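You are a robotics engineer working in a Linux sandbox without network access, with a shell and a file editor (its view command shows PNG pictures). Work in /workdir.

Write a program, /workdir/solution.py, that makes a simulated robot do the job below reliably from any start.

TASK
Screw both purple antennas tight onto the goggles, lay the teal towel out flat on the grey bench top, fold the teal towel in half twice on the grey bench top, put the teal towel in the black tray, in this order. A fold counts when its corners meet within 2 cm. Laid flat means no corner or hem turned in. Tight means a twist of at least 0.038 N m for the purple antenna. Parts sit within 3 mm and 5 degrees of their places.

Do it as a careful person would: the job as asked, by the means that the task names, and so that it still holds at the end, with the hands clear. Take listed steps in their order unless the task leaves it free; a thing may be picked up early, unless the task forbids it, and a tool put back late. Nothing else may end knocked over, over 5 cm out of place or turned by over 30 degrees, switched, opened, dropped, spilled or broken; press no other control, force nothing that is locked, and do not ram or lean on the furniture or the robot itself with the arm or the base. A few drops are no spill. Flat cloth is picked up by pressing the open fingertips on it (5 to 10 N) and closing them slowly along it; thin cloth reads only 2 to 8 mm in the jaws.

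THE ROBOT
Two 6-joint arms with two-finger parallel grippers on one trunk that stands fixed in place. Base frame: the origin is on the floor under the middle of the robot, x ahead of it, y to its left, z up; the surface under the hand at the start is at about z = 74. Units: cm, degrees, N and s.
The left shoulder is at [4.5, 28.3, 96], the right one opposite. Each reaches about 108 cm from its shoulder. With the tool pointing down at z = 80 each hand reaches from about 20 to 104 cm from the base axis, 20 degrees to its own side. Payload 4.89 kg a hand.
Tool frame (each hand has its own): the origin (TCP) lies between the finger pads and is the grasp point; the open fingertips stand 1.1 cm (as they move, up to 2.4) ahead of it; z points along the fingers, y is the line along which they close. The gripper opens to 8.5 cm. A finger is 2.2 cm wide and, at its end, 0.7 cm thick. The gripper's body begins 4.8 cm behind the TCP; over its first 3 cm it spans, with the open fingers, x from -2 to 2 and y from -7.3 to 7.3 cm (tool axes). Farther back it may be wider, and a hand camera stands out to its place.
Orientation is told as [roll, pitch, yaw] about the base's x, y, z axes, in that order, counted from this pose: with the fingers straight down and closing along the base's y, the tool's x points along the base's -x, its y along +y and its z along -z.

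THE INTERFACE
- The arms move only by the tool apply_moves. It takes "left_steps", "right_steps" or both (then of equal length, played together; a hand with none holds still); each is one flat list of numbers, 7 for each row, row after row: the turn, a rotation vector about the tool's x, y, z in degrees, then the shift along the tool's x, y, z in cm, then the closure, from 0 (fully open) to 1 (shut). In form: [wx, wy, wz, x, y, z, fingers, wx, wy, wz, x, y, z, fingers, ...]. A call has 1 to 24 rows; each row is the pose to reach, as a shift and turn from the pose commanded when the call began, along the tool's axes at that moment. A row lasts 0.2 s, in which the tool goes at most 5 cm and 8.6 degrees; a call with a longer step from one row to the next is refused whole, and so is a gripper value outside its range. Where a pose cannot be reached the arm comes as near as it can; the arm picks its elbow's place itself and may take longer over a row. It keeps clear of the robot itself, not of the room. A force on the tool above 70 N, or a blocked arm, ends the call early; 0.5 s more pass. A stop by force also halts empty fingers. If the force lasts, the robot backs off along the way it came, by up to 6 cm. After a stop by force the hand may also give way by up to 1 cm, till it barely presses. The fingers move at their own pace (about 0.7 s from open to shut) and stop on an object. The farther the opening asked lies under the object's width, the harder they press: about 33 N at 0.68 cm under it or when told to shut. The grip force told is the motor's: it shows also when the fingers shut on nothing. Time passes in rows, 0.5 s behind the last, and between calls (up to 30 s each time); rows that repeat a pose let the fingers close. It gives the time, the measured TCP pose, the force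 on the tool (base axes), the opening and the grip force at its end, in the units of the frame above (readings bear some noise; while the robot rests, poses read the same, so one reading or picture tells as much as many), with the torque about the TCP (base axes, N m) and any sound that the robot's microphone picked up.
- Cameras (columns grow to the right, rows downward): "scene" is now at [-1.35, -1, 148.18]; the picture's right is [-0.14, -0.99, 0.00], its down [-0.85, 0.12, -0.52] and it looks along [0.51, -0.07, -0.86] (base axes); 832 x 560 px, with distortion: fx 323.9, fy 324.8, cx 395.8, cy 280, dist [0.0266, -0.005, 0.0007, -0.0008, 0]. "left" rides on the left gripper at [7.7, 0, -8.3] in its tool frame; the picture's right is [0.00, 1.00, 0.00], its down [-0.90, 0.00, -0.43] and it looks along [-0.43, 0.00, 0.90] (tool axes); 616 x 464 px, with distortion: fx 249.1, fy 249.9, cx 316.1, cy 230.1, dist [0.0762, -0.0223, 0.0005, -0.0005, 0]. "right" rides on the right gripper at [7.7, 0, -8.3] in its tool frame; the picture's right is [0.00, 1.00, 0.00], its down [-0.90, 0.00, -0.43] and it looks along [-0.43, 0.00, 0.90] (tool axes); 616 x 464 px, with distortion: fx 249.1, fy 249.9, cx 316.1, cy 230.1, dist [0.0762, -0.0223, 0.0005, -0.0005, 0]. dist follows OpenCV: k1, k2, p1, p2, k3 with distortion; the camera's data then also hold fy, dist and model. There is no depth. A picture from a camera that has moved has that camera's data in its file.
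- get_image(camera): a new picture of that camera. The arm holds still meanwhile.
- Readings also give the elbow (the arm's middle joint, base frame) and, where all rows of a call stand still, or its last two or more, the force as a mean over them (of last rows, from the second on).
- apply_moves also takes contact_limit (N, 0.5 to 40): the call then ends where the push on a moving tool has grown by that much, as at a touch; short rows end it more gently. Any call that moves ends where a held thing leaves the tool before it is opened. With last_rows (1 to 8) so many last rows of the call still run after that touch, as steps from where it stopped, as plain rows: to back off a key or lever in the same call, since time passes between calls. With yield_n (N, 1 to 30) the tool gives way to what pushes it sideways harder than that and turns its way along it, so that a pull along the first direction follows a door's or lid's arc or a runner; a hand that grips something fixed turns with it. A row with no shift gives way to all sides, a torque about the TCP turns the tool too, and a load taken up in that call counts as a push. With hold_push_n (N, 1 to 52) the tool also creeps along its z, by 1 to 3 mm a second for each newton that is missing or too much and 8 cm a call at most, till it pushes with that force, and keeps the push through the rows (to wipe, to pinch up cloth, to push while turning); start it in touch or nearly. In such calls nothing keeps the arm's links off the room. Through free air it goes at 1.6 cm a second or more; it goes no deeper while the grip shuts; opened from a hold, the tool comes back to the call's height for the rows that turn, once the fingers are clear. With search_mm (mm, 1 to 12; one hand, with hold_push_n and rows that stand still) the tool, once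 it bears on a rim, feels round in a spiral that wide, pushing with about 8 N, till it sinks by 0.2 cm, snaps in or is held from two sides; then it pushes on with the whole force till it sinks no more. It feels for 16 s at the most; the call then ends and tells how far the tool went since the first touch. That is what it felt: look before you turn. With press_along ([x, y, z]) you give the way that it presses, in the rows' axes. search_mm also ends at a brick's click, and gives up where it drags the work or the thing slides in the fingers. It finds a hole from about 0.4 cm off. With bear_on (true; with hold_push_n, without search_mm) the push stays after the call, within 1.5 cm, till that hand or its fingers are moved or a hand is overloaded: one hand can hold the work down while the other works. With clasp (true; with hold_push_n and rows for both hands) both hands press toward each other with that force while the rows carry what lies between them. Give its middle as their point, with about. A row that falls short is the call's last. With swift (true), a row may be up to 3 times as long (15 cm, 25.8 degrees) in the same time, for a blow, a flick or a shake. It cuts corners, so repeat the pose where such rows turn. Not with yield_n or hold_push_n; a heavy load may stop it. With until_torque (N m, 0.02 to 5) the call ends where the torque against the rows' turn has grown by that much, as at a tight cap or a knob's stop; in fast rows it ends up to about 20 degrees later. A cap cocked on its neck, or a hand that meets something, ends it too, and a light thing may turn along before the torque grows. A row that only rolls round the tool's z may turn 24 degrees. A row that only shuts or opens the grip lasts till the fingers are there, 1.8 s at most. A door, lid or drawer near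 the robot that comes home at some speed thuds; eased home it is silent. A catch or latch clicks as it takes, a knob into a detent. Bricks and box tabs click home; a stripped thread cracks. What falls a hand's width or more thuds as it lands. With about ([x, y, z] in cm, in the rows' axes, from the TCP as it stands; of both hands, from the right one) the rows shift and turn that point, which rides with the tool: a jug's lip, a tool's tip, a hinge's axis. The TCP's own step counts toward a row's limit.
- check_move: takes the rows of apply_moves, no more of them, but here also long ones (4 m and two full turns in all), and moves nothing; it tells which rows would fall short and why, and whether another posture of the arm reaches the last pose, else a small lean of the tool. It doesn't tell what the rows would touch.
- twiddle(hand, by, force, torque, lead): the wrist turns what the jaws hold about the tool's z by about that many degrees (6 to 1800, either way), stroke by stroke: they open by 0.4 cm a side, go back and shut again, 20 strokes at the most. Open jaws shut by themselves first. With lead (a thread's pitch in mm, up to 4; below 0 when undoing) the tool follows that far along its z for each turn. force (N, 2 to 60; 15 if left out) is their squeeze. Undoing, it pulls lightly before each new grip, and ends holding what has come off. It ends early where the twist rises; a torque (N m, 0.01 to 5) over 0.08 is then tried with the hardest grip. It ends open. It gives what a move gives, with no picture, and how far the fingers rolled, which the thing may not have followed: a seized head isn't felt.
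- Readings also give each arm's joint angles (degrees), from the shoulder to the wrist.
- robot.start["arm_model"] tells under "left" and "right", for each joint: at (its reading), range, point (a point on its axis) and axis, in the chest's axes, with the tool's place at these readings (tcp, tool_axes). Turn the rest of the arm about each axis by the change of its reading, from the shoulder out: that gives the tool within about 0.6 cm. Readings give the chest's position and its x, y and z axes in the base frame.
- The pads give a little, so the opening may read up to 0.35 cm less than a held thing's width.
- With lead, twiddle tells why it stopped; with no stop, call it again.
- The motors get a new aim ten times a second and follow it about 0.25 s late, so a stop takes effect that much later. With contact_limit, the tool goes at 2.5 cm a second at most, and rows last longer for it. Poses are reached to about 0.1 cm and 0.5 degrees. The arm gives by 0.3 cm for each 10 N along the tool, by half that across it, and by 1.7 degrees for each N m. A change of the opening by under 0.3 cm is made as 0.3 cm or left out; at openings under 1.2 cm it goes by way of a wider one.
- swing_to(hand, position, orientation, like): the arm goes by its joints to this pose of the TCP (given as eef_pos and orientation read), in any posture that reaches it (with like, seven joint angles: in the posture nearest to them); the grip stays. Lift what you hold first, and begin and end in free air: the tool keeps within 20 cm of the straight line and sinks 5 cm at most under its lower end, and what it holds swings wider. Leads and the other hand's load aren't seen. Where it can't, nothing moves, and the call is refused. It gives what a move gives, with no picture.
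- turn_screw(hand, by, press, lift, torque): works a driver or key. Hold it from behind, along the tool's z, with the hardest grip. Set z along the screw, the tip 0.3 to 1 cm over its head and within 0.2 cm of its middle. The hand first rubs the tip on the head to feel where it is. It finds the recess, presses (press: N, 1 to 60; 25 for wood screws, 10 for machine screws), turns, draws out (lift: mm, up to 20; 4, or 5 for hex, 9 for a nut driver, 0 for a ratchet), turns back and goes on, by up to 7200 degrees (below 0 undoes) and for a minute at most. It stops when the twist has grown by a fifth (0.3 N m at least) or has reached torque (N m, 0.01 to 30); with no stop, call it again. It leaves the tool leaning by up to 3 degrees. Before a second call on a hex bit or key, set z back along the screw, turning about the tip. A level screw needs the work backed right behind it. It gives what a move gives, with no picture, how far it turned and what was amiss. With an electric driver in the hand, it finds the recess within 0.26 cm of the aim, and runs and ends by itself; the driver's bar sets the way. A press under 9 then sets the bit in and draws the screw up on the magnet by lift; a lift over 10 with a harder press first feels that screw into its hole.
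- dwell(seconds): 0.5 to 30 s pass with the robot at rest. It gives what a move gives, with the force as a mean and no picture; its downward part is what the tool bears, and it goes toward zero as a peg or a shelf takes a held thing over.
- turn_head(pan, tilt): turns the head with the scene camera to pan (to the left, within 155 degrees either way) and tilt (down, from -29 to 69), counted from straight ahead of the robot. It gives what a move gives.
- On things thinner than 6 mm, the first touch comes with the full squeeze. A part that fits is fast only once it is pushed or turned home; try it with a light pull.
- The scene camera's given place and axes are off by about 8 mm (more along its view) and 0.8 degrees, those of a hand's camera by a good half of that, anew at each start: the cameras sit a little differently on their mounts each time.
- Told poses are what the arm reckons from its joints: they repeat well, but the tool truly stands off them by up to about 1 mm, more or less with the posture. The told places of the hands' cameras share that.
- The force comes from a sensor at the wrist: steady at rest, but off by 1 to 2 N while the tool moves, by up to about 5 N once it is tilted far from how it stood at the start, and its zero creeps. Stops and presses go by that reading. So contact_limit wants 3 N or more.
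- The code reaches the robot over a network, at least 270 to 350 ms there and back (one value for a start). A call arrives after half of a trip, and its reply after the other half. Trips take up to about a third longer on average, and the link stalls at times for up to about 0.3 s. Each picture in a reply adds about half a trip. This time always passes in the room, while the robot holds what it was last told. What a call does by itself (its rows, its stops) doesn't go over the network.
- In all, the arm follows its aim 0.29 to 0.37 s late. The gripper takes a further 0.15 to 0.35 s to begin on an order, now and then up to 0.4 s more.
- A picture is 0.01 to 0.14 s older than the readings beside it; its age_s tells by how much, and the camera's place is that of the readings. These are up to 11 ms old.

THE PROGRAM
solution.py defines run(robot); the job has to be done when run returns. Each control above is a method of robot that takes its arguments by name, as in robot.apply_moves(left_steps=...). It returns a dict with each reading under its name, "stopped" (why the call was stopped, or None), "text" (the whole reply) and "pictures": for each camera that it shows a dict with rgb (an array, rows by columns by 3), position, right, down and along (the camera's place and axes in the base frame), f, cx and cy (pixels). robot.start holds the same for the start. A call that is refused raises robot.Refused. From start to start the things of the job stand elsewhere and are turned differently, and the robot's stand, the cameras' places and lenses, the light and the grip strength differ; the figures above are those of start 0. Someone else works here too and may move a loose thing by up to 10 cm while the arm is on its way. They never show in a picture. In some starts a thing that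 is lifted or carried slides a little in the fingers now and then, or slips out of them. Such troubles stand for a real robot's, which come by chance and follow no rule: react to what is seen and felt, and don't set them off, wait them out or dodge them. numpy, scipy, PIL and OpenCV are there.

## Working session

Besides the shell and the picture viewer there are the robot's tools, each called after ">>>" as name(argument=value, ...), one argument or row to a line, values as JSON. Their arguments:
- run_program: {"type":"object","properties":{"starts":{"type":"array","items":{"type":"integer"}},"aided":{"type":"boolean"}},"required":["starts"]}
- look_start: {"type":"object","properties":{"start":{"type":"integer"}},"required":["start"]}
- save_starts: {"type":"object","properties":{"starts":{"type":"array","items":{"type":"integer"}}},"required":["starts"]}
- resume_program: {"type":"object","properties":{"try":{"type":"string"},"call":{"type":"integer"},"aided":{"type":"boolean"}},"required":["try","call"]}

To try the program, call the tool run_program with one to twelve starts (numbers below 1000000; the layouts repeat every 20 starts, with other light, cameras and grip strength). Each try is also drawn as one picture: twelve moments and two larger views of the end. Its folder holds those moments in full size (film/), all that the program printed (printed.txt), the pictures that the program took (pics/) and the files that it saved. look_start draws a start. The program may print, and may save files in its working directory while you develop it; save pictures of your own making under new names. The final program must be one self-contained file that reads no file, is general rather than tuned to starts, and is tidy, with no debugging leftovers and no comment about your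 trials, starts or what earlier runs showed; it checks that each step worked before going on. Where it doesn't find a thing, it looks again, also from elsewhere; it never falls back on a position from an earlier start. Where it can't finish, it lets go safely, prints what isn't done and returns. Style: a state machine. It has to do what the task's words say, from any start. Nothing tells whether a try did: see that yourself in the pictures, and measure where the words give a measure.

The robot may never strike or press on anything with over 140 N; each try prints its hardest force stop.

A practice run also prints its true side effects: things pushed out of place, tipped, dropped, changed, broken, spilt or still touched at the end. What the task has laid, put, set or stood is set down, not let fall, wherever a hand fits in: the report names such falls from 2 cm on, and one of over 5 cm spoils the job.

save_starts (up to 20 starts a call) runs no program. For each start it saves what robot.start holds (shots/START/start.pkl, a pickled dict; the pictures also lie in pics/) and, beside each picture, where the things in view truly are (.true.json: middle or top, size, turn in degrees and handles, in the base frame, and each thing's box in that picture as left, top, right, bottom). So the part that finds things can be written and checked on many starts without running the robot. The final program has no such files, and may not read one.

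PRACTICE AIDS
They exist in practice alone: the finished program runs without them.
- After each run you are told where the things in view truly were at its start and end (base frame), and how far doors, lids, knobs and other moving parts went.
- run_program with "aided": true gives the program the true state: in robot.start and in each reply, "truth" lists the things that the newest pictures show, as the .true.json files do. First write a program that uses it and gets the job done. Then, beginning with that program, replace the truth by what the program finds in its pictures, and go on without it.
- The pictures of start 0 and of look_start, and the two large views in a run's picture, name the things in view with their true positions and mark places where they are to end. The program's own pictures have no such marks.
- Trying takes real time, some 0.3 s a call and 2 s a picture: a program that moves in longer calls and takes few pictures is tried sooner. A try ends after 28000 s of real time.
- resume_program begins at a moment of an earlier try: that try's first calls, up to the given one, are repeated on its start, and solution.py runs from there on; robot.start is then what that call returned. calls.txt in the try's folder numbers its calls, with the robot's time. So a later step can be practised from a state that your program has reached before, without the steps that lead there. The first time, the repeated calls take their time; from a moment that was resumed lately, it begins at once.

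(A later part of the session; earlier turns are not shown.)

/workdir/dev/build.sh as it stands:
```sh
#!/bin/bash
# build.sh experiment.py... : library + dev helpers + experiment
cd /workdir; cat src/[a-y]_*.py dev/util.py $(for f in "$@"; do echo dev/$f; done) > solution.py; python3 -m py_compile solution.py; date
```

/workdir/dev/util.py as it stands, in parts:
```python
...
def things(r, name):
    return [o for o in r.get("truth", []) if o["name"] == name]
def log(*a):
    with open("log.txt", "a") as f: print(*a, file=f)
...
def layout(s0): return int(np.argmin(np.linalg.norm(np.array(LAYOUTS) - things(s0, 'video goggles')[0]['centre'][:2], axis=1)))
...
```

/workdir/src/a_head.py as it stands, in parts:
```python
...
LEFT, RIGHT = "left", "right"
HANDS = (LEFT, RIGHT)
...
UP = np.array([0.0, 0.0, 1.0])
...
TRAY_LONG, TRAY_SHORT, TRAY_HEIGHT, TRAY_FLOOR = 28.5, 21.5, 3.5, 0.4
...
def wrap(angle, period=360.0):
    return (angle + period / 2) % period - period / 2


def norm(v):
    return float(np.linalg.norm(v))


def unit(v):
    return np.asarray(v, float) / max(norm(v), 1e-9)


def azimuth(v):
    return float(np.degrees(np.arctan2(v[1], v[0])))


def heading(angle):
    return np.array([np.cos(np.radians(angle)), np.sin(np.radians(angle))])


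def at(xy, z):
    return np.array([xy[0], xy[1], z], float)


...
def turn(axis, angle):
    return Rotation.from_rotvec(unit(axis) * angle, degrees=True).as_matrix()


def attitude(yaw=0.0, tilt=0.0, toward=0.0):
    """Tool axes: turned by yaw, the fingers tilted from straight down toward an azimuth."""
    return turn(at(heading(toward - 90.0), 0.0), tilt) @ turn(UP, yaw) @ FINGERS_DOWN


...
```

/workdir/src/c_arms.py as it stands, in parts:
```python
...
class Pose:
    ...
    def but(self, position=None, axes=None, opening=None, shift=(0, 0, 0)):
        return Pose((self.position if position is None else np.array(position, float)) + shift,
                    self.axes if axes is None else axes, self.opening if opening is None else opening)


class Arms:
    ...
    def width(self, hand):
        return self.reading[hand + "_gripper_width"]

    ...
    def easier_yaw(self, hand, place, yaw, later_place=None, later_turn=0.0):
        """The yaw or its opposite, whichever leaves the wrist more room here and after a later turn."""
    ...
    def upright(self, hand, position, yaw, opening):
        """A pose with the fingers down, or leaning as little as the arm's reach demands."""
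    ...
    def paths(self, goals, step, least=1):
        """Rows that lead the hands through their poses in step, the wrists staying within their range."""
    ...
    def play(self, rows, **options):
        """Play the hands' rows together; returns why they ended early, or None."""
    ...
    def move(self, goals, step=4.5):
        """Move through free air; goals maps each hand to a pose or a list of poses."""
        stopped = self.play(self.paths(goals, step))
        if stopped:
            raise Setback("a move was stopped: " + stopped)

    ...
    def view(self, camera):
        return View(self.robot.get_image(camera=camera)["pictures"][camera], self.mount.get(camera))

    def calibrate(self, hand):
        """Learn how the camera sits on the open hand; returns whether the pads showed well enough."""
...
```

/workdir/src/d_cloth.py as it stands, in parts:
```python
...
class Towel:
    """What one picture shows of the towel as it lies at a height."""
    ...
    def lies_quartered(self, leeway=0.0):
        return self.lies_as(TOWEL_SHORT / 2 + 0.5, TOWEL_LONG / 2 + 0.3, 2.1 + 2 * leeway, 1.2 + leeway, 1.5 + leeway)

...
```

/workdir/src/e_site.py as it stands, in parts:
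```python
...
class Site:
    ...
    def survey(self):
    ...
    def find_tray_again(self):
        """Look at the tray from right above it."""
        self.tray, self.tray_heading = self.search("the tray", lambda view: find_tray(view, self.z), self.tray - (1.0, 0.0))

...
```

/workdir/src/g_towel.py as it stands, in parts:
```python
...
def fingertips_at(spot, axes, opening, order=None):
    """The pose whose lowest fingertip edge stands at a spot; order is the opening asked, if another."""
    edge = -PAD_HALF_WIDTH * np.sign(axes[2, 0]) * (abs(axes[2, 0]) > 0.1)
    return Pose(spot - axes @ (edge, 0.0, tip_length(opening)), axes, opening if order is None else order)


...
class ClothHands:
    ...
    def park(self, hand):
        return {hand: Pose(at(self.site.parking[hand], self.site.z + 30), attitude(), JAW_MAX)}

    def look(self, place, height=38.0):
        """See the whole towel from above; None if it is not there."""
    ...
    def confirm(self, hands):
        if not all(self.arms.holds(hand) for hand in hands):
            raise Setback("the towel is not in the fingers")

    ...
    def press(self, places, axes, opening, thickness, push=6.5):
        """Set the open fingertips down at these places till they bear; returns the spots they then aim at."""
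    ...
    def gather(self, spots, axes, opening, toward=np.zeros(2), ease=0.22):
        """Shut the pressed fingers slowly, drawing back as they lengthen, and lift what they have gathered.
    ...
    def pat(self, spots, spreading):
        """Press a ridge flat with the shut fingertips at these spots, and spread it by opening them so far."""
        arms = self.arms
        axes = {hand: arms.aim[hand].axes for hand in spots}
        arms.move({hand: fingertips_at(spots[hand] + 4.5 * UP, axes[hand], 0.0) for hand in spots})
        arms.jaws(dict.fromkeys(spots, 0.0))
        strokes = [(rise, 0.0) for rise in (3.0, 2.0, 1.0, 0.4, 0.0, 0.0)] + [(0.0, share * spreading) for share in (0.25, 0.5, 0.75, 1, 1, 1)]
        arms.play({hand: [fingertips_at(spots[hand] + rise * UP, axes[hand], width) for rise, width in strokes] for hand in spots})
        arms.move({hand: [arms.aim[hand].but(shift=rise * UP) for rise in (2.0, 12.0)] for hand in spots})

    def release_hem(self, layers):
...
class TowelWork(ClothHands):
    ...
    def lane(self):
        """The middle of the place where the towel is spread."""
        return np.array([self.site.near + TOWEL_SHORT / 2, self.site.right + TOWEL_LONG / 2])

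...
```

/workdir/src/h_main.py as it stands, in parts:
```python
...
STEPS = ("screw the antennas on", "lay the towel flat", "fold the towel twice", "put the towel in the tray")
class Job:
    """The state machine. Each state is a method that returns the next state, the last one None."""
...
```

```bash
cd /workdir && for d in runs/034_start*; do echo "== $d"; grep -E '^(FOLD2|SGRIP|SHANG|STOWED|FREE|  width|LAID|DONE|REL)' $d/log.txt | tail -6 | cut -c1-150; done; sed -n '/^def stow/,/^def [a-r,t-z]/p' dev/e10.py dev/e12.py dev/e16.py | cut -c1-220 | head -60; grep -n "stow" dev/e9.py dev/e10.py dev/e12.py dev/e16.py dev/e19.py dev/e21.py | cut -c1-200
```

```text
== runs/034_start0
  widths [0.6, 0.79]
LAID Ln(-0.2 21.7 0.3) Lf(0.2 21.9 1.6) Rn(0.1 -21.8 0.3) Rf(-0.0 -21.6 0.9) m43.7 (0.46, 78.4)
== runs/034_start10
  widths [0.75, 0.47]
== runs/034_start11
  widths [0.74, 0.47]
LAID Ln(0.2 14.2 0.9) Lf(-0.0 -15.1 1.0) Rn(-0.4 15.2 0.6) Rf(0.2 -14.4 0.6) m30.3 (0.48, 78.4)
  width 0.74
== runs/034_start12
  widths [0.47, 0.47]
LAID Ln(-0.2 21.6 0.3) Lf(0.1 21.8 0.8) Rn(0.4 -21.7 0.3) Rf(-0.1 -21.6 1.2) m43.5 (0.49, 78.4)
== runs/034_start13
  widths [0.8, 0.64]
LAID Ln(-0.3 21.7 0.3) Lf(0.3 21.7 1.3) Rn(-0.4 -21.8 0.3) Rf(0.5 -21.7 1.1) m43.5 (0.48, 78.3)
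== runs/034_start15
FOLD2 C(-3.1 -0.1 3.2) D(-3.0 2.7 1.7) A(3.3 1.3 0.3) B(2.8 -3.9 0.3) m8.8 (0.26, 79.4)
  width 0.92 turn 172 len 23.5
SGRIP C(-3.1 0.0 3.2) D(-3.0 2.8 1.6) A(3.3 1.2 0.3) B(2.6 -4.1 0.3) m8.9 (0.23, 81.4)
SHANG C(0.7 -3.3 6.4) D(-0.7 -7.1 13.5) A(-0.4 2.5 5.3) B(0.6 8.0 9.2) m15.2 (0.15, 104.8)
STOWED C(-2.5 -4.4 1.4) D(2.2 -3.9 0.7) A(-0.8 0.8 0.7) B(1.2 7.4 0.7) m12.4 (0.24, 80.4)
FREE C(-2.5 -4.1 1.4) D(1.9 -4.7 0.7) A(-0.7 1.1 0.7) B(1.2 7.7 0.7) m12.4 (0.25, 80.5)
== runs/034_start16
LAID Ln(-0.5 21.8 0.4) Lf(0.6 21.8 1.3) Rn(-0.4 -21.8 0.3) Rf(0.4 -21.7 0.7) m43.6 (0.48, 78.2)
  width 0.96
LAID C(-0.5 2.6 0.7) D(0.9 -0.7 2.3) A(-0.2 -2.4 0.3) B(-0.2 0.6 0.3) m5.0 (0.26, 78.2)
FOLD2 C(-0.5 2.6 0.7) D(0.9 -0.7 2.3) A(-0.3 -2.4 0.4) B(-0.2 0.6 0.3) m5.0 (0.27, 78.0)
  width 0.91 turn 112 len 21.9
SGRIP C(-0.9 2.6 0.6) D(1.0 -0.8 2.3) A(0.1 -2.3 0.3) B(-0.3 0.7 0.3) m5.0 (0.23, 81.5)
== runs/034_start17
FOLD2 C(-1.7 2.5 0.3) D(-0.3 0.2 1.2) A(0.9 0.4 0.3) B(1.0 -3.0 0.3) m6.1 (0.29, 77.5)
  width 0.81 turn 172 len 23.5
SGRIP C(-1.8 2.5 0.3) D(-0.4 0.1 1.2) A(1.1 0.4 0.3) B(1.0 -3.1 0.3) m6.3 (0.26, 79.8)
SHANG C(0.1 -3.1 7.0) D(-1.1 -4.5 8.8) A(-0.2 1.5 5.4) B(1.1 6.0 6.8) m10.7 (0.14, 103.7)
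STOWED C(1.2 -1.3 0.7) D(-1.1 -3.6 2.0) A(-0.1 0.4 0.7) B(0.0 4.6 0.7) m8.3 (0.25, 79.8)
FREE C(1.2 -1.3 0.7) D(-1.2 -3.7 1.9) A(-0.1 0.4 0.7) B(0.0 4.6 0.7) m8.4 (0.26, 79.6)
== runs/034_start3
  widths [0.76, 0.79]
LAID Ln(0.5 14.6 0.7) Lf(-0.2 -15.0 1.3) Rn(0.0 15.0 0.3) Rf(-0.3 -14.7 0.3) m30.0 (0.47, 77.6)
  width 0.84
== runs/034_start4
FOLD2 C(1.2 -1.7 0.5) D(1.8 -2.7 1.0) A(-1.5 2.6 0.3) B(-1.7 1.7 0.6) m6.2 (0.23, 79.5)
  width 1.03 turn 169 len 20.8
SGRIP C(1.2 -3.0 0.3) D(1.6 -4.0 1.2) A(-1.1 3.8 0.3) B(-1.6 3.2 0.3) m8.2 (0.21, 82.5)
SHANG C(-1.6 0.3 8.7) D(-2.4 1.4 10.1) A(1.3 -0.9 5.3) B(2.6 -0.7 6.2) m5.4 (0.1, 104.0)
STOWED C(0.1 1.0 1.9) D(-0.5 3.8 2.7) A(-0.5 -2.8 0.7) B(0.9 -1.9 0.7) m6.6 (0.2, 81.6)
FREE C(0.2 0.9 1.9) D(-0.6 3.6 2.8) A(-0.5 -2.7 0.7) B(0.9 -1.9 0.7) m6.3 (0.23, 81.1)
== runs/034_start7
FOLD2 C(-0.9 0.1 1.4) D(-2.3 1.6 0.3) A(2.5 -2.0 1.1) B(0.7 0.3 0.3) m6.0 (0.27, 77.7)
  width 0.88 turn 158 len 22.4
SGRIP C(-0.9 0.1 1.5) D(-2.4 1.6 0.3) A(2.6 -2.1 1.1) B(0.6 0.4 0.4) m6.2 (0.24, 81.2)
SHANG C(-1.9 -3.4 10.4) D(-0.9 -3.3 8.1) A(1.2 4.3 6.6) B(1.7 2.3 5.8) m8.3 (0.13, 104.2)
STOWED C(-2.3 -2.9 1.3) D(0.9 -2.7 0.7) A(0.7 4.0 1.3) B(0.8 1.6 1.2) m7.5 (0.22, 80.1)
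FREE C(-2.3 -2.9 1.2) D(0.9 -2.7 0.7) A(0.7 4.0 1.2) B(0.8 1.6 1.2) m7.5 (0.23, 80.3)
== runs/034_start9
  widths [0.76, 1.24]
LAID Ln(-0.6 21.4 0.3) Lf(-0.6 21.9 1.1) Rn(-0.7 -22.1 0.5) Rf(2.0 -21.1 0.3) m44.0 (0.49, 77.5)
dev/e9.py:14:                W.stow(f, oc); A.move({RIGHT: A.upright(RIGHT, at(site.tray, 100), 0, 8.5)}); A.view(RIGHT); log("END", tw(A)); print("done", VAR); return
dev/e10.py:6:    site = TrueSite(s0); site.near = max(site.near, 37.0); W = TowelWork(A, site); log("variant", VAR, "bite", BITE, "lean", LEAN, "stow", VAR % 3, site.near, site.right)
dev/e10.py:16:                W.stow(f, oc); A.move({RIGHT: A.upright(RIGHT, at(site.tray, 100), 0, 8.5)}); A.view(RIGHT); log("END", tw(A)); print("done", VAR); return
dev/e12.py:21:                W.stow(f, oc); A.move({RIGHT: A.upright(RIGHT, at(site.tray, 100), 0, 8.5)}); A.view(RIGHT); log("END", tw(A)); print("done", VAR); return
dev/e16.py:16:                W.stow(f, oc); A.move({RIGHT: A.upright(RIGHT, at(site.tray, 100), 0, 8.5)}); A.view(RIGHT); log("END", tw(A)); print("done", VAR); return
dev/e19.py:23:                W.stow(f, oc); t = W.look(site.tray, 28, RIGHT); f = t.frame(); log("END", sides_of(f).round(1), (f - site.tray).round(1).tolist(), A.reading["t"]); print("done", VAR); r
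dev/e21.py:10:             stow=(((0, 6), (0, 2.0)), ((-1, 6), (0, 2.5)))[VAR % 2], sink=(1.4, 2.2)[VAR // 2 % 2])
dev/e21.py:21:                W.stow(f); t = W.look(site.tray, 28, RIGHT); f = t.frame(); log("END", sides_of(f).round(1), (f - site.tray).round(1).tolist(), A.reading["t"]); print("done", VAR); retur
```

```bash
cd /workdir && cat dev/crop.py; ls runs/068_start107/pics | tail -8; ls runs/068_start110/pics | tail -8; ls runs/068_start110/ runs/068_start110/film
```

```text
import cv2,sys,numpy as np,os
# crop.py out cols size files... : crop round the teal blob
out,cols,size=sys.argv[1],int(sys.argv[2]),int(sys.argv[3]); ims=[]
for f in sys.argv[4:]:
    im=cv2.imread(f); b,g,r=[im[...,k].astype(int) for k in range(3)]
    m=((g-r>25)&(b-r>15)).astype(np.uint8); n,l,st,c=cv2.connectedComponentsWithStats(m); k=1+np.argmax(st[1:,4]); x,y,w,h=st[k,:4]; s=max(w,h)//2+12; cx,cy=x+w//2,y+h//2
    im=cv2.copyMakeBorder(im,400,400,400,400,0)[cy+400-s:cy+400+s,cx+400-s:cx+400+s]; im=cv2.resize(im,(size,size),interpolation=cv2.INTER_CUBIC)
    cv2.putText(im,f.split("_start")[-1].split("/")[0]+":"+os.path.basename(f)[:-4],(3,14),0,0.5,(0,255,255),1); ims.append(im)
while len(ims)%cols: ims.append(ims[0]*0)
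cv2.imwrite(out,np.vstack([np.hstack(ims[i:i+cols]) for i in range(0,len(ims),cols)]))
450_right.json
450_right.png
453_right.json
453_right.png
474_right.json
474_right.png
475_right.json
475_right.png
310_right.json
310_right.png
313_right.json
313_right.png
335_right.json
335_right.png
336_right.json
336_right.png
runs/068_start110/:
calls.txt
film
film.png
log.txt
pics
printed.txt
solution.py

runs/068_start110/film:
00_0s.png
01_29s.png
02_62s.png
03_89s.png
04_113s.png
05_146s.png
06_195s.png
07_245s.png
08_309s.png
09_387s.png
10_508s.png
11_608s.png
```

```bash
cd /workdir && python3 dev/crop.py v/tr.png 4 380 $(for s in 100 101 102 103 104 105 106 107 108 109 110 111; do ls runs/068_start$s/pics/*_right.png | tail -1; done)
```

```text
(no output)
```

View /workdir/v/tr.png

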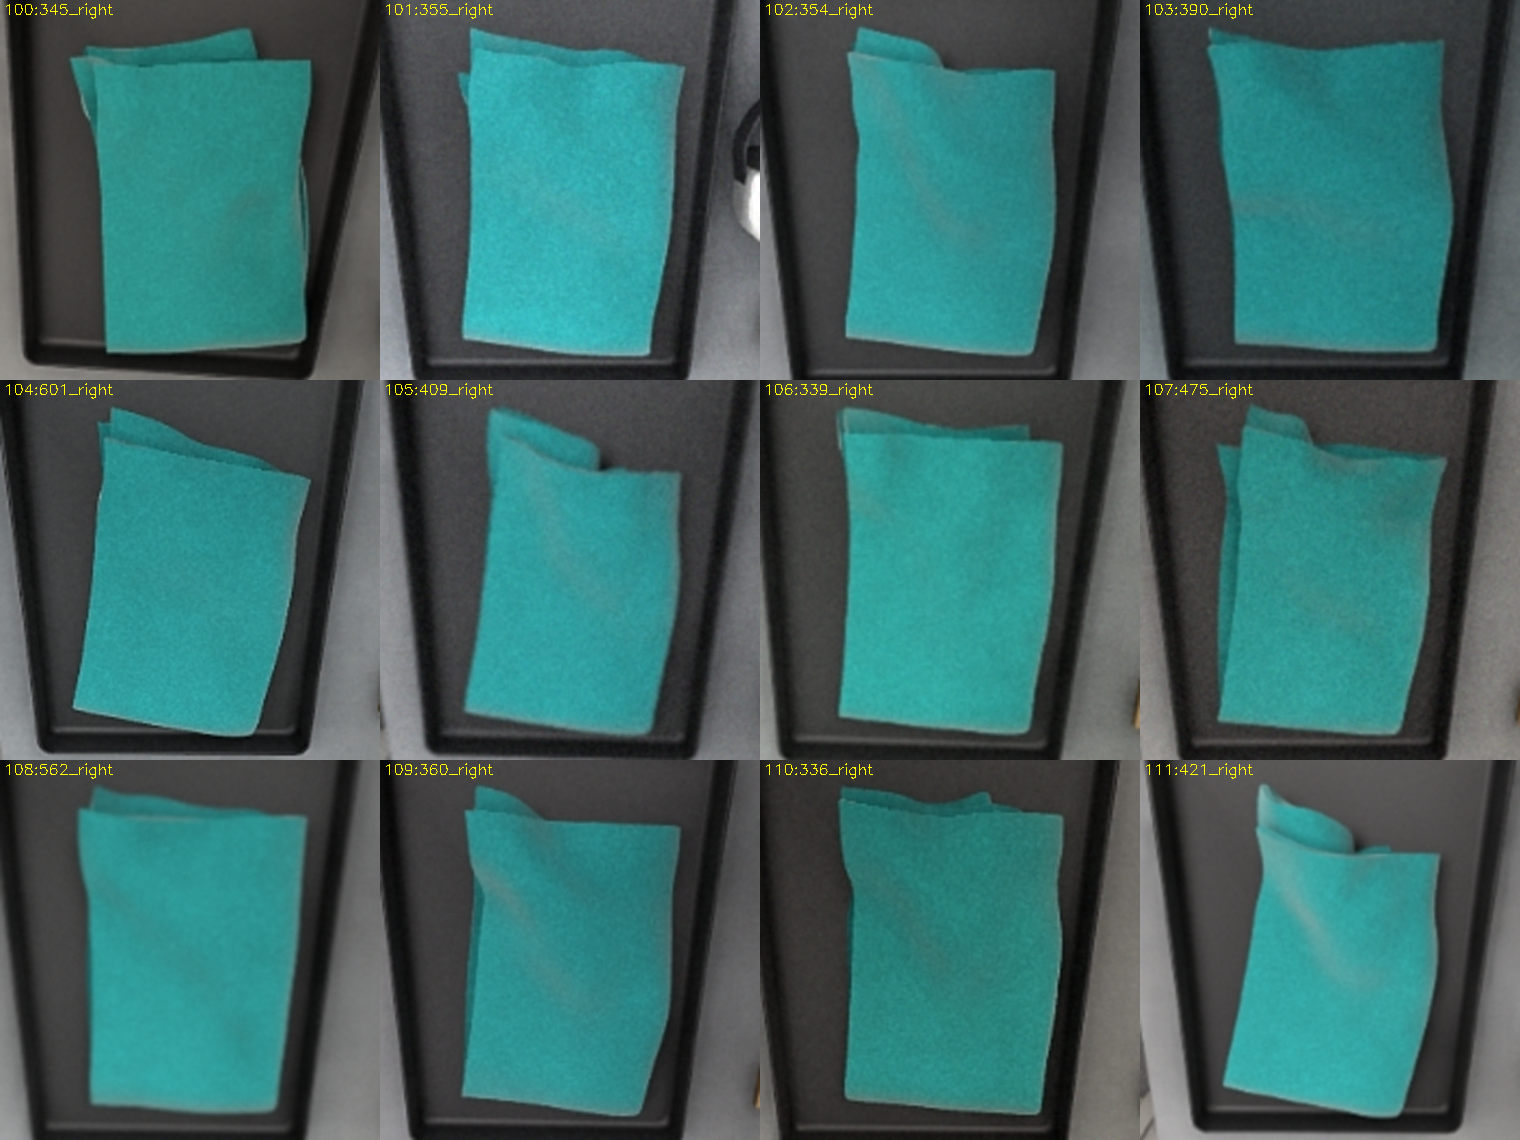

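```bash
cd /workdir && python3 - <<'E'
import re
p='src/g_towel.py'; s=open(p).read()
s=s.replace("""        arms.move({hand: [arms.aim[hand].but(shift=rise * UP) for rise in (2.0, 12.0)] for hand in spots})
""","""        clear = {hand: arms.aim[hand].but(shift=12.0 * UP) for hand in spots}
        if arms.play(arms.paths({hand: [arms.aim[hand].but(shift=2.0 * UP), clear[hand]] for hand in spots}, 4.5)):
            arms.move(clear)
""")
open(p,'w').write(s)
E
cat > dev/e53.py <<'E'
class TW(TowelWork):
    def cycle(self, towel, tray, R):
        arms, site, frame = self.arms, self.site, towel.frame()
        arms.move(self.park(LEFT))
        if tray: site.find_tray_again()
        k = int(np.argmax(frame @ (-1.0, 1.0)))
        short, long = sorted((frame[(k + 1) % 4] - frame[k], frame[k - 1] - frame[k]), key=norm)
        self.rep.o, self.rep.w, self.rep.a = frame[k], -unit(long), unit(short); log("R", tray, R); self.rep("BEFORE")
        fold = R["end"] == "fold"
        inward = -unit(long) if fold else unit(long)
        edge = frame[k] + long * fold + R["a"] * unit(short)
        turning = wrap((site.tray_heading if tray else -90.0) - azimuth(long))
        trail = heading(azimuth(inward) + turning)
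        flap, opening = R["flap"], R["flap"] + 1.6
        middle = site.tray if tray else np.array([max(52.0, site.front + 14), min(site.right + 17.0, 18.0)])
        end = middle - (norm(long) / 2 - flap) * trail + (R["a"] - norm(short) / 2) * heading(azimuth(short) + turning)
        yaw = arms.easier_yaw(RIGHT, edge, azimuth(inward) + 90.0, end, turning)
        axes = attitude(yaw, 9.0, azimuth(inward))
        arms.move({RIGHT: [arms.upright(RIGHT, at(edge, site.z + 24.0), yaw, opening), fingertips_at(at(edge + inward, site.z + 13.0), axes, opening)]})
        ring = Towel(arms.view(RIGHT), site.z + 1.2).ring - edge
        near = ring[(np.abs(ring @ unit(short)) < 1.5) & (np.abs(ring @ inward) < 4.0)] @ inward
        log("  edge", near.min().round(1), np.median(near).round(1)); edge = edge + np.median(near) * inward
        spots = self.press({RIGHT: edge + (flap - opening / 2) * inward}, {RIGHT: axes}, opening, 0.6, 6.0)
        self.gather(spots, {RIGHT: axes}, opening, inward, 0.15)
        self.rep("SGRIP"); log("  w", arms.width(RIGHT)); self.confirm([RIGHT])
        def pose(place, clearance, lean, turned, width=0.0, order=None):
            return fingertips_at(at(place, site.z + clearance), attitude(yaw + turned, lean, azimuth(inward) + turned), width, order)
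        grip, length = edge + flap * inward, norm(long) - flap + 1.0
        arms.move({RIGHT: [pose(grip + run * inward, clearance, lean, 0.0) for run, clearance, lean in ((2, 8, 9), (6, 15, 5), (10, length + 10, 0))]}, step=3.0)
        self.rep("HANG"); self.confirm([RIGHT])
        floor = TRAY_FLOOR if tray else 0.0
        arms.move({RIGHT: [pose(end + run * trail, clearance, lean, turning) for run, clearance, lean in ((length + 1, length + 10, 0), (length + 1, length + 3, R["lean"]))]}, step=3.5)
        self.confirm([RIGHT]); self.rep("OVER"); arms.view("scene")
        arms.move({RIGHT: [pose(end + run * trail, clearance + floor, lean, turning) for run, clearance, lean in ((length - 6, length - 4, R["lean"]), (3, 4.5, 20), (0, 1.4, 12))]}, step=2.5)
        self.rep.o = middle + turn(UP, turning)[:2, :2] @ (frame[k] - frame.mean(axis=0)); self.rep.w, self.rep.a = heading(azimuth(self.rep.w) + turning), heading(azimuth(self.rep.a) + turning); self.rep("STOWED")
        arms.play({RIGHT: [pose(end - (w - 1.0) / 2 * trail, floor + 1.5 + 0.1 * w, 12, turning, w, min(w + 1.0, opening + 0.4)) for w in (1.0, *np.linspace(1.0, opening + 0.4, 10))]})
        clear = arms.aim[RIGHT].but(shift=14.0 * UP)
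        if arms.play(arms.paths({RIGHT: clear}, 3.0)): arms.move({RIGHT: clear})
        self.rep("END")
        if tray: log("  tray", [(o.get("centre") or o.get("top"), o.get("yaw")) for o in things(arms.reading, "black tray")]); site.find_tray_again()
        return middle
RS = [dict(end="fold", a=7.4, flap=4.2, lean=25), dict(end="loose", a=3.5, flap=3.8, lean=25), dict(end="fold", a=5.5, flap=5.0, lean=25), dict(end="loose", a=7.0, flap=3.8, lean=25)]
def run(robot):
    global P
    V = layout(robot.start)
    P = {}; V = [0, 1, 2, 3, 4, 5, 6, 7, 8, 9, 10, 11, 13, 14, 15, 16, 17, 18, 19, 12].index(V)
    log(P)
    job = Job(robot); job.MOST_SETBACKS = 2
    A, site = job.arms, job.site; W = job.cloth = TW(A, site)
    def prepare():
        for h in HANDS: A.calibrate(h)
        A.move(job.cloth.park(LEFT)); site.survey(); job.antennas = 1; job.undone = list(STEPS[1:])
        job.place = site.teal.mean(axis=0) if len(site.teal) else job.cloth.lane(); log("SITE", site.near, site.right, site.front, job.place)
        return job.inspect
    sp, rt = job.spread, job.retrieve
    def spread(): return sp() if A.reading["t"] < 260 else None
    def retrieve(): return rt() if A.reading["t"] < 140 else None
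    def stow():
        towel = job.towel
        try:
            for n in range(5):
                last = n == 4 or A.reading["t"] > 400
                place = W.cycle(towel, last, RS[(V + n) % 4])
                if last: break
                towel = W.look(place)
                if not towel.lies_quartered(2.0): log("BROKEN"); break
        except Setback as e: log("SETBACK", e)
    job.prepare, job.spread, job.retrieve, job.stow = prepare, spread, retrieve, stow
    try: job.run()
    except Exception as e:
        import traceback; log(traceback.format_exc()); print("EXC", e)
E
dev/build.sh e53.py; cat src/e_site.py
```

```text
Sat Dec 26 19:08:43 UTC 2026


# ---------------------------------------------------------------- seeing the bench and what stands on it

def share(values):
    """The mean of values, of which those out of sight count as nought."""
    return float(np.mean(np.nan_to_num(values)))


class Goggles:
    """The goggles, known by their two studs; bare holds those that bear no antenna."""

    def __init__(self, studs, bare):
        self.studs, self.bare = studs, bare
        self.along = unit(studs[1] - studs[0])
        self.forward = heading(azimuth(self.along) - 90.0)
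        self.middle = (studs[0] + studs[1]) / 2 - STUD_FORWARD * self.forward

    def outline(self, angles=np.arange(0, 360, 9), margin=0.0):
        angles = np.radians(angles)[:, None]
        return (self.middle + (GOGGLES_LONG / 2 + margin) * np.cos(angles) * self.along
                + (GOGGLES_SHORT / 2 + margin) * np.sin(angles) * self.forward)


def find_goggles(view, z):
    """Two studs, bare or capped, that stand on white with a black strap behind them."""
    capped = view.places("purple", z + SEATED_FOOT + CAP_OVER_FOOT - 0.2)
    bare = [place for place in view.places("gold", z + STUD_TOP - 0.5) if all(norm(place - c) > 1.6 for c in capped)]
    ring = np.array([heading(angle) for angle in range(0, 360, 20)])
    on_white = [(place, is_bare) for places, is_bare in ((bare, True), (capped, False)) for place in places
                if share(view.look_up(view.light > 1.2 * view.grey, place + 1.3 * ring, z + GOGGLES_TOP)) > 0.4]
    black, best, least = view.blackness(), None, 0.45
    for pair in itertools.permutations(on_white, 2):
        if abs(norm(pair[0][0] - pair[1][0]) - STUD_GAP) < 1.2:
            goggles = Goggles([place for place, _ in pair], [place for place, is_bare in pair if is_bare])
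            strap = np.array([goggles.outline(np.arange(215, 326, 5), margin) for margin in np.arange(-1.6, 0.7, 0.25)])
            merit = share(np.nan_to_num(view.look_up(black, strap, z + 2.5)).max(axis=0))
            if merit > least:
                best, least = goggles, merit
    return best


def tray_rim(middle, bearing, margin=0.0):
    """Points along the four sides of the tray's rim."""
    run = np.linspace(-0.9, 0.9, 25)[:, None]
    along, across = (TRAY_LONG / 2 + margin) * heading(bearing), (TRAY_SHORT / 2 + margin) * heading(bearing + 90.0)
    return middle + np.array([along + run * across, across + run * along, -along + run * across, -across + run * along])


def find_tray(view, z):
    """The middle and the bearing of the black rectangle that the tray's rim draws."""
    cell, black = 0.5, view.blackness()
    places = grid(view.position[:2] + (8.0, 0.0), 50.0, cell)
    plan = np.nan_to_num(view.look_up(black, places, z + TRAY_HEIGHT)).astype(np.float32)
    guesses = []
    for bearing in range(-90, 90, 3):
        kernel = np.zeros((91, 91), np.float32)
        for margin, weight in ((-0.2, 0.01), (0.9, -0.006)):
            np.add.at(kernel, tuple(np.round(tray_rim(0.0, bearing, margin).reshape(-1, 2).T / cell).astype(int) + 45), weight)
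        fit = cv2.filter2D(plan, -1, kernel, borderType=cv2.BORDER_CONSTANT)
        guesses.append((fit.max(), *places.reshape(-1, 2)[fit.argmax()], bearing))
    _, *middle, bearing = max(guesses)
    sides = sorted(map(share, view.look_up(black, tray_rim(middle, bearing, -0.2), z + TRAY_HEIGHT)))
    return (np.array(middle), float(bearing)) if sides[1] > 0.55 and max(guesses)[0] > 0.33 else None


def find_front(view, z, behind):
    """The x, short of a place on the bench, at which the floor gives way to the lighter top all along."""
    places = grid(behind + (-34.0, 18.0), 32.0, 0.25)
    plan = view.look_up(np.log(view.light), places, z)
    steps = np.median(np.nan_to_num(plan[4:] - plan[:-4]), axis=1)
    k = int(np.argmax(ndimage.uniform_filter1d(steps, 3)))
    return float(places[k + 2, 0, 0]) if steps[k] > 0.12 else None


def find_paint(view, name, z):
    """The places that a large thing of this paint covers."""
    places = grid(view.position[:2], 60.0, 0.5)
    return places[ndimage.binary_opening(view.look_up(view.paint(name), places, z + 1.8) > 0.5, np.ones((4, 4)))]


def find_caps(view, z, goggles):
    """The places of the antennas that are not on the goggles."""
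    return [view.on_plane(spot, z + CAP_WIDTH / 2)[0] for spot in view.spots("purple", 20)
            if all(norm(view.on_plane(spot, z + SEATED_FOOT + CAP_OVER_FOOT)[0] - stud) > 1.6 for stud in goggles.studs)]


class Site:
    """Finds the bench and the things that stand on it, and the lane that they leave for the towel."""

    LOOKOUTS = ((37, -20), (52, -40), (66, -25), (42, 0), (42, -55), (62, -55), (62, 0), (80, -25), (32, -15))

    def __init__(self, arms):
        self.arms, self.z = arms, BENCH_ABOUT
        self.parking = {LEFT: (40.0, 60.0), RIGHT: (45.0, -28.0)}

    def views(self, near=None, height=33.0):
        """The right hand's pictures, first of a likely place, then from one lookout after the other."""
        arms = self.arms
        for place in ([] if near is None else [near]) + list(self.LOOKOUTS):
            pose = arms.upright(RIGHT, at(place, self.z + height), 0.0, 0.0 if arms.holds(RIGHT) else JAW_MAX)
            risen = arms.aim[RIGHT].but(at(arms.aim[RIGHT].position, max(arms.aim[RIGHT].position[2], self.z + 14.0)))
            arms.move({RIGHT: [risen, pose]})
            yield arms.view(RIGHT)

    def search(self, what, find, near=None, height=33.0):
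        for view in self.views(near, height):
            found = find(view)
            if found is not None:
                return found
        raise Setback(what + " cannot be seen")

    def survey(self):
        goggles = front = tray = None
        wood = teal = np.zeros((0, 2))
        caps = []
        for count, view in enumerate(self.views()):
            goggles, tray = goggles or find_goggles(view, self.z), tray or find_tray(view, self.z)
            if goggles:
                front = front or find_front(view, self.z, goggles.middle)
                wood = max(wood, [place for place in find_paint(view, "wood", self.z) if norm(place - goggles.middle) < 40.0], key=len)
                teal = max(teal, find_paint(view, "teal", self.z), key=len)
                caps = max(caps, find_caps(view, self.z, goggles), key=len)
            if goggles and front and tray and (count > 1 or len(wood) > 100 and len(caps) >= len(goggles.bare)):
                break
        else:
            raise Setback("the goggles, the tray or the bench's edge cannot be seen")
        self.goggles, self.front, (self.tray, self.tray_heading) = goggles, front, tray
        self.wood, self.teal, self.caps = wood, teal, caps
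        self.near = max(front + 3.5, 37.0)
        self.right = max(self.obstacles()[:, 1].max() + 10.0, -8.0)
        self.parking[RIGHT] = (45.0, min(-28.0, self.right - 35.0))

    def find_tray_again(self):
        """Look at the tray from right above it."""
        self.tray, self.tray_heading = self.search("the tray", lambda view: find_tray(view, self.z), self.tray - (1.0, 0.0))

    def in_tray(self, places):
        inside = np.abs((places - self.tray) @ np.array([heading(self.tray_heading), heading(self.tray_heading + 90.0)]).T)
        return bool(np.all(inside < (TRAY_LONG / 2 + 0.5, TRAY_SHORT / 2 + 0.5)))

    def obstacles(self):
        return np.vstack([self.goggles.outline(), *self.wood, *tray_rim(self.tray, self.tray_heading)])

    def clearance(self, place):
        return float(np.linalg.norm(self.obstacles() - place, axis=1).min())

    def free_spot(self):
        """A place behind the other things at which the right hand has room to lean to either side."""
        others = np.vstack([self.obstacles(), self.teal, *self.caps])
        spots = [np.array([self.front + depth, self.tray[1] + aside]) for depth in range(36, 56, 2) for aside in range(0, 26, 2)]
        spots = [spot for spot in spots if self.arms.reaches(RIGHT, at(spot + (3.0, 0.0), self.z + 16.0))]
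        if not spots:
            raise Setback("no free place of the bench is within reach")
        return max(spots, key=lambda spot: min(np.linalg.norm(others - spot, axis=1).min(), 10.0)
                   - 0.05 * norm(spot - self.goggles.middle))

    def feel_top(self, place):
        """Learn the bench's height by touching it."""
        arms = self.arms
        above = arms.upright(RIGHT, at(place, self.z + 14.0), 0.0, 0.0)
        arms.move({RIGHT: [above, above.but(at(place, self.z + TIP_SHUT + 2.0))]})
        touched = arms.touch(RIGHT, 4.0)
        z = arms.measured(RIGHT).position[2] - TIP_SHUT
        arms.move({RIGHT: above})
        if not touched:
            raise Setback("the bench's top was not felt")
        self.z = z
```

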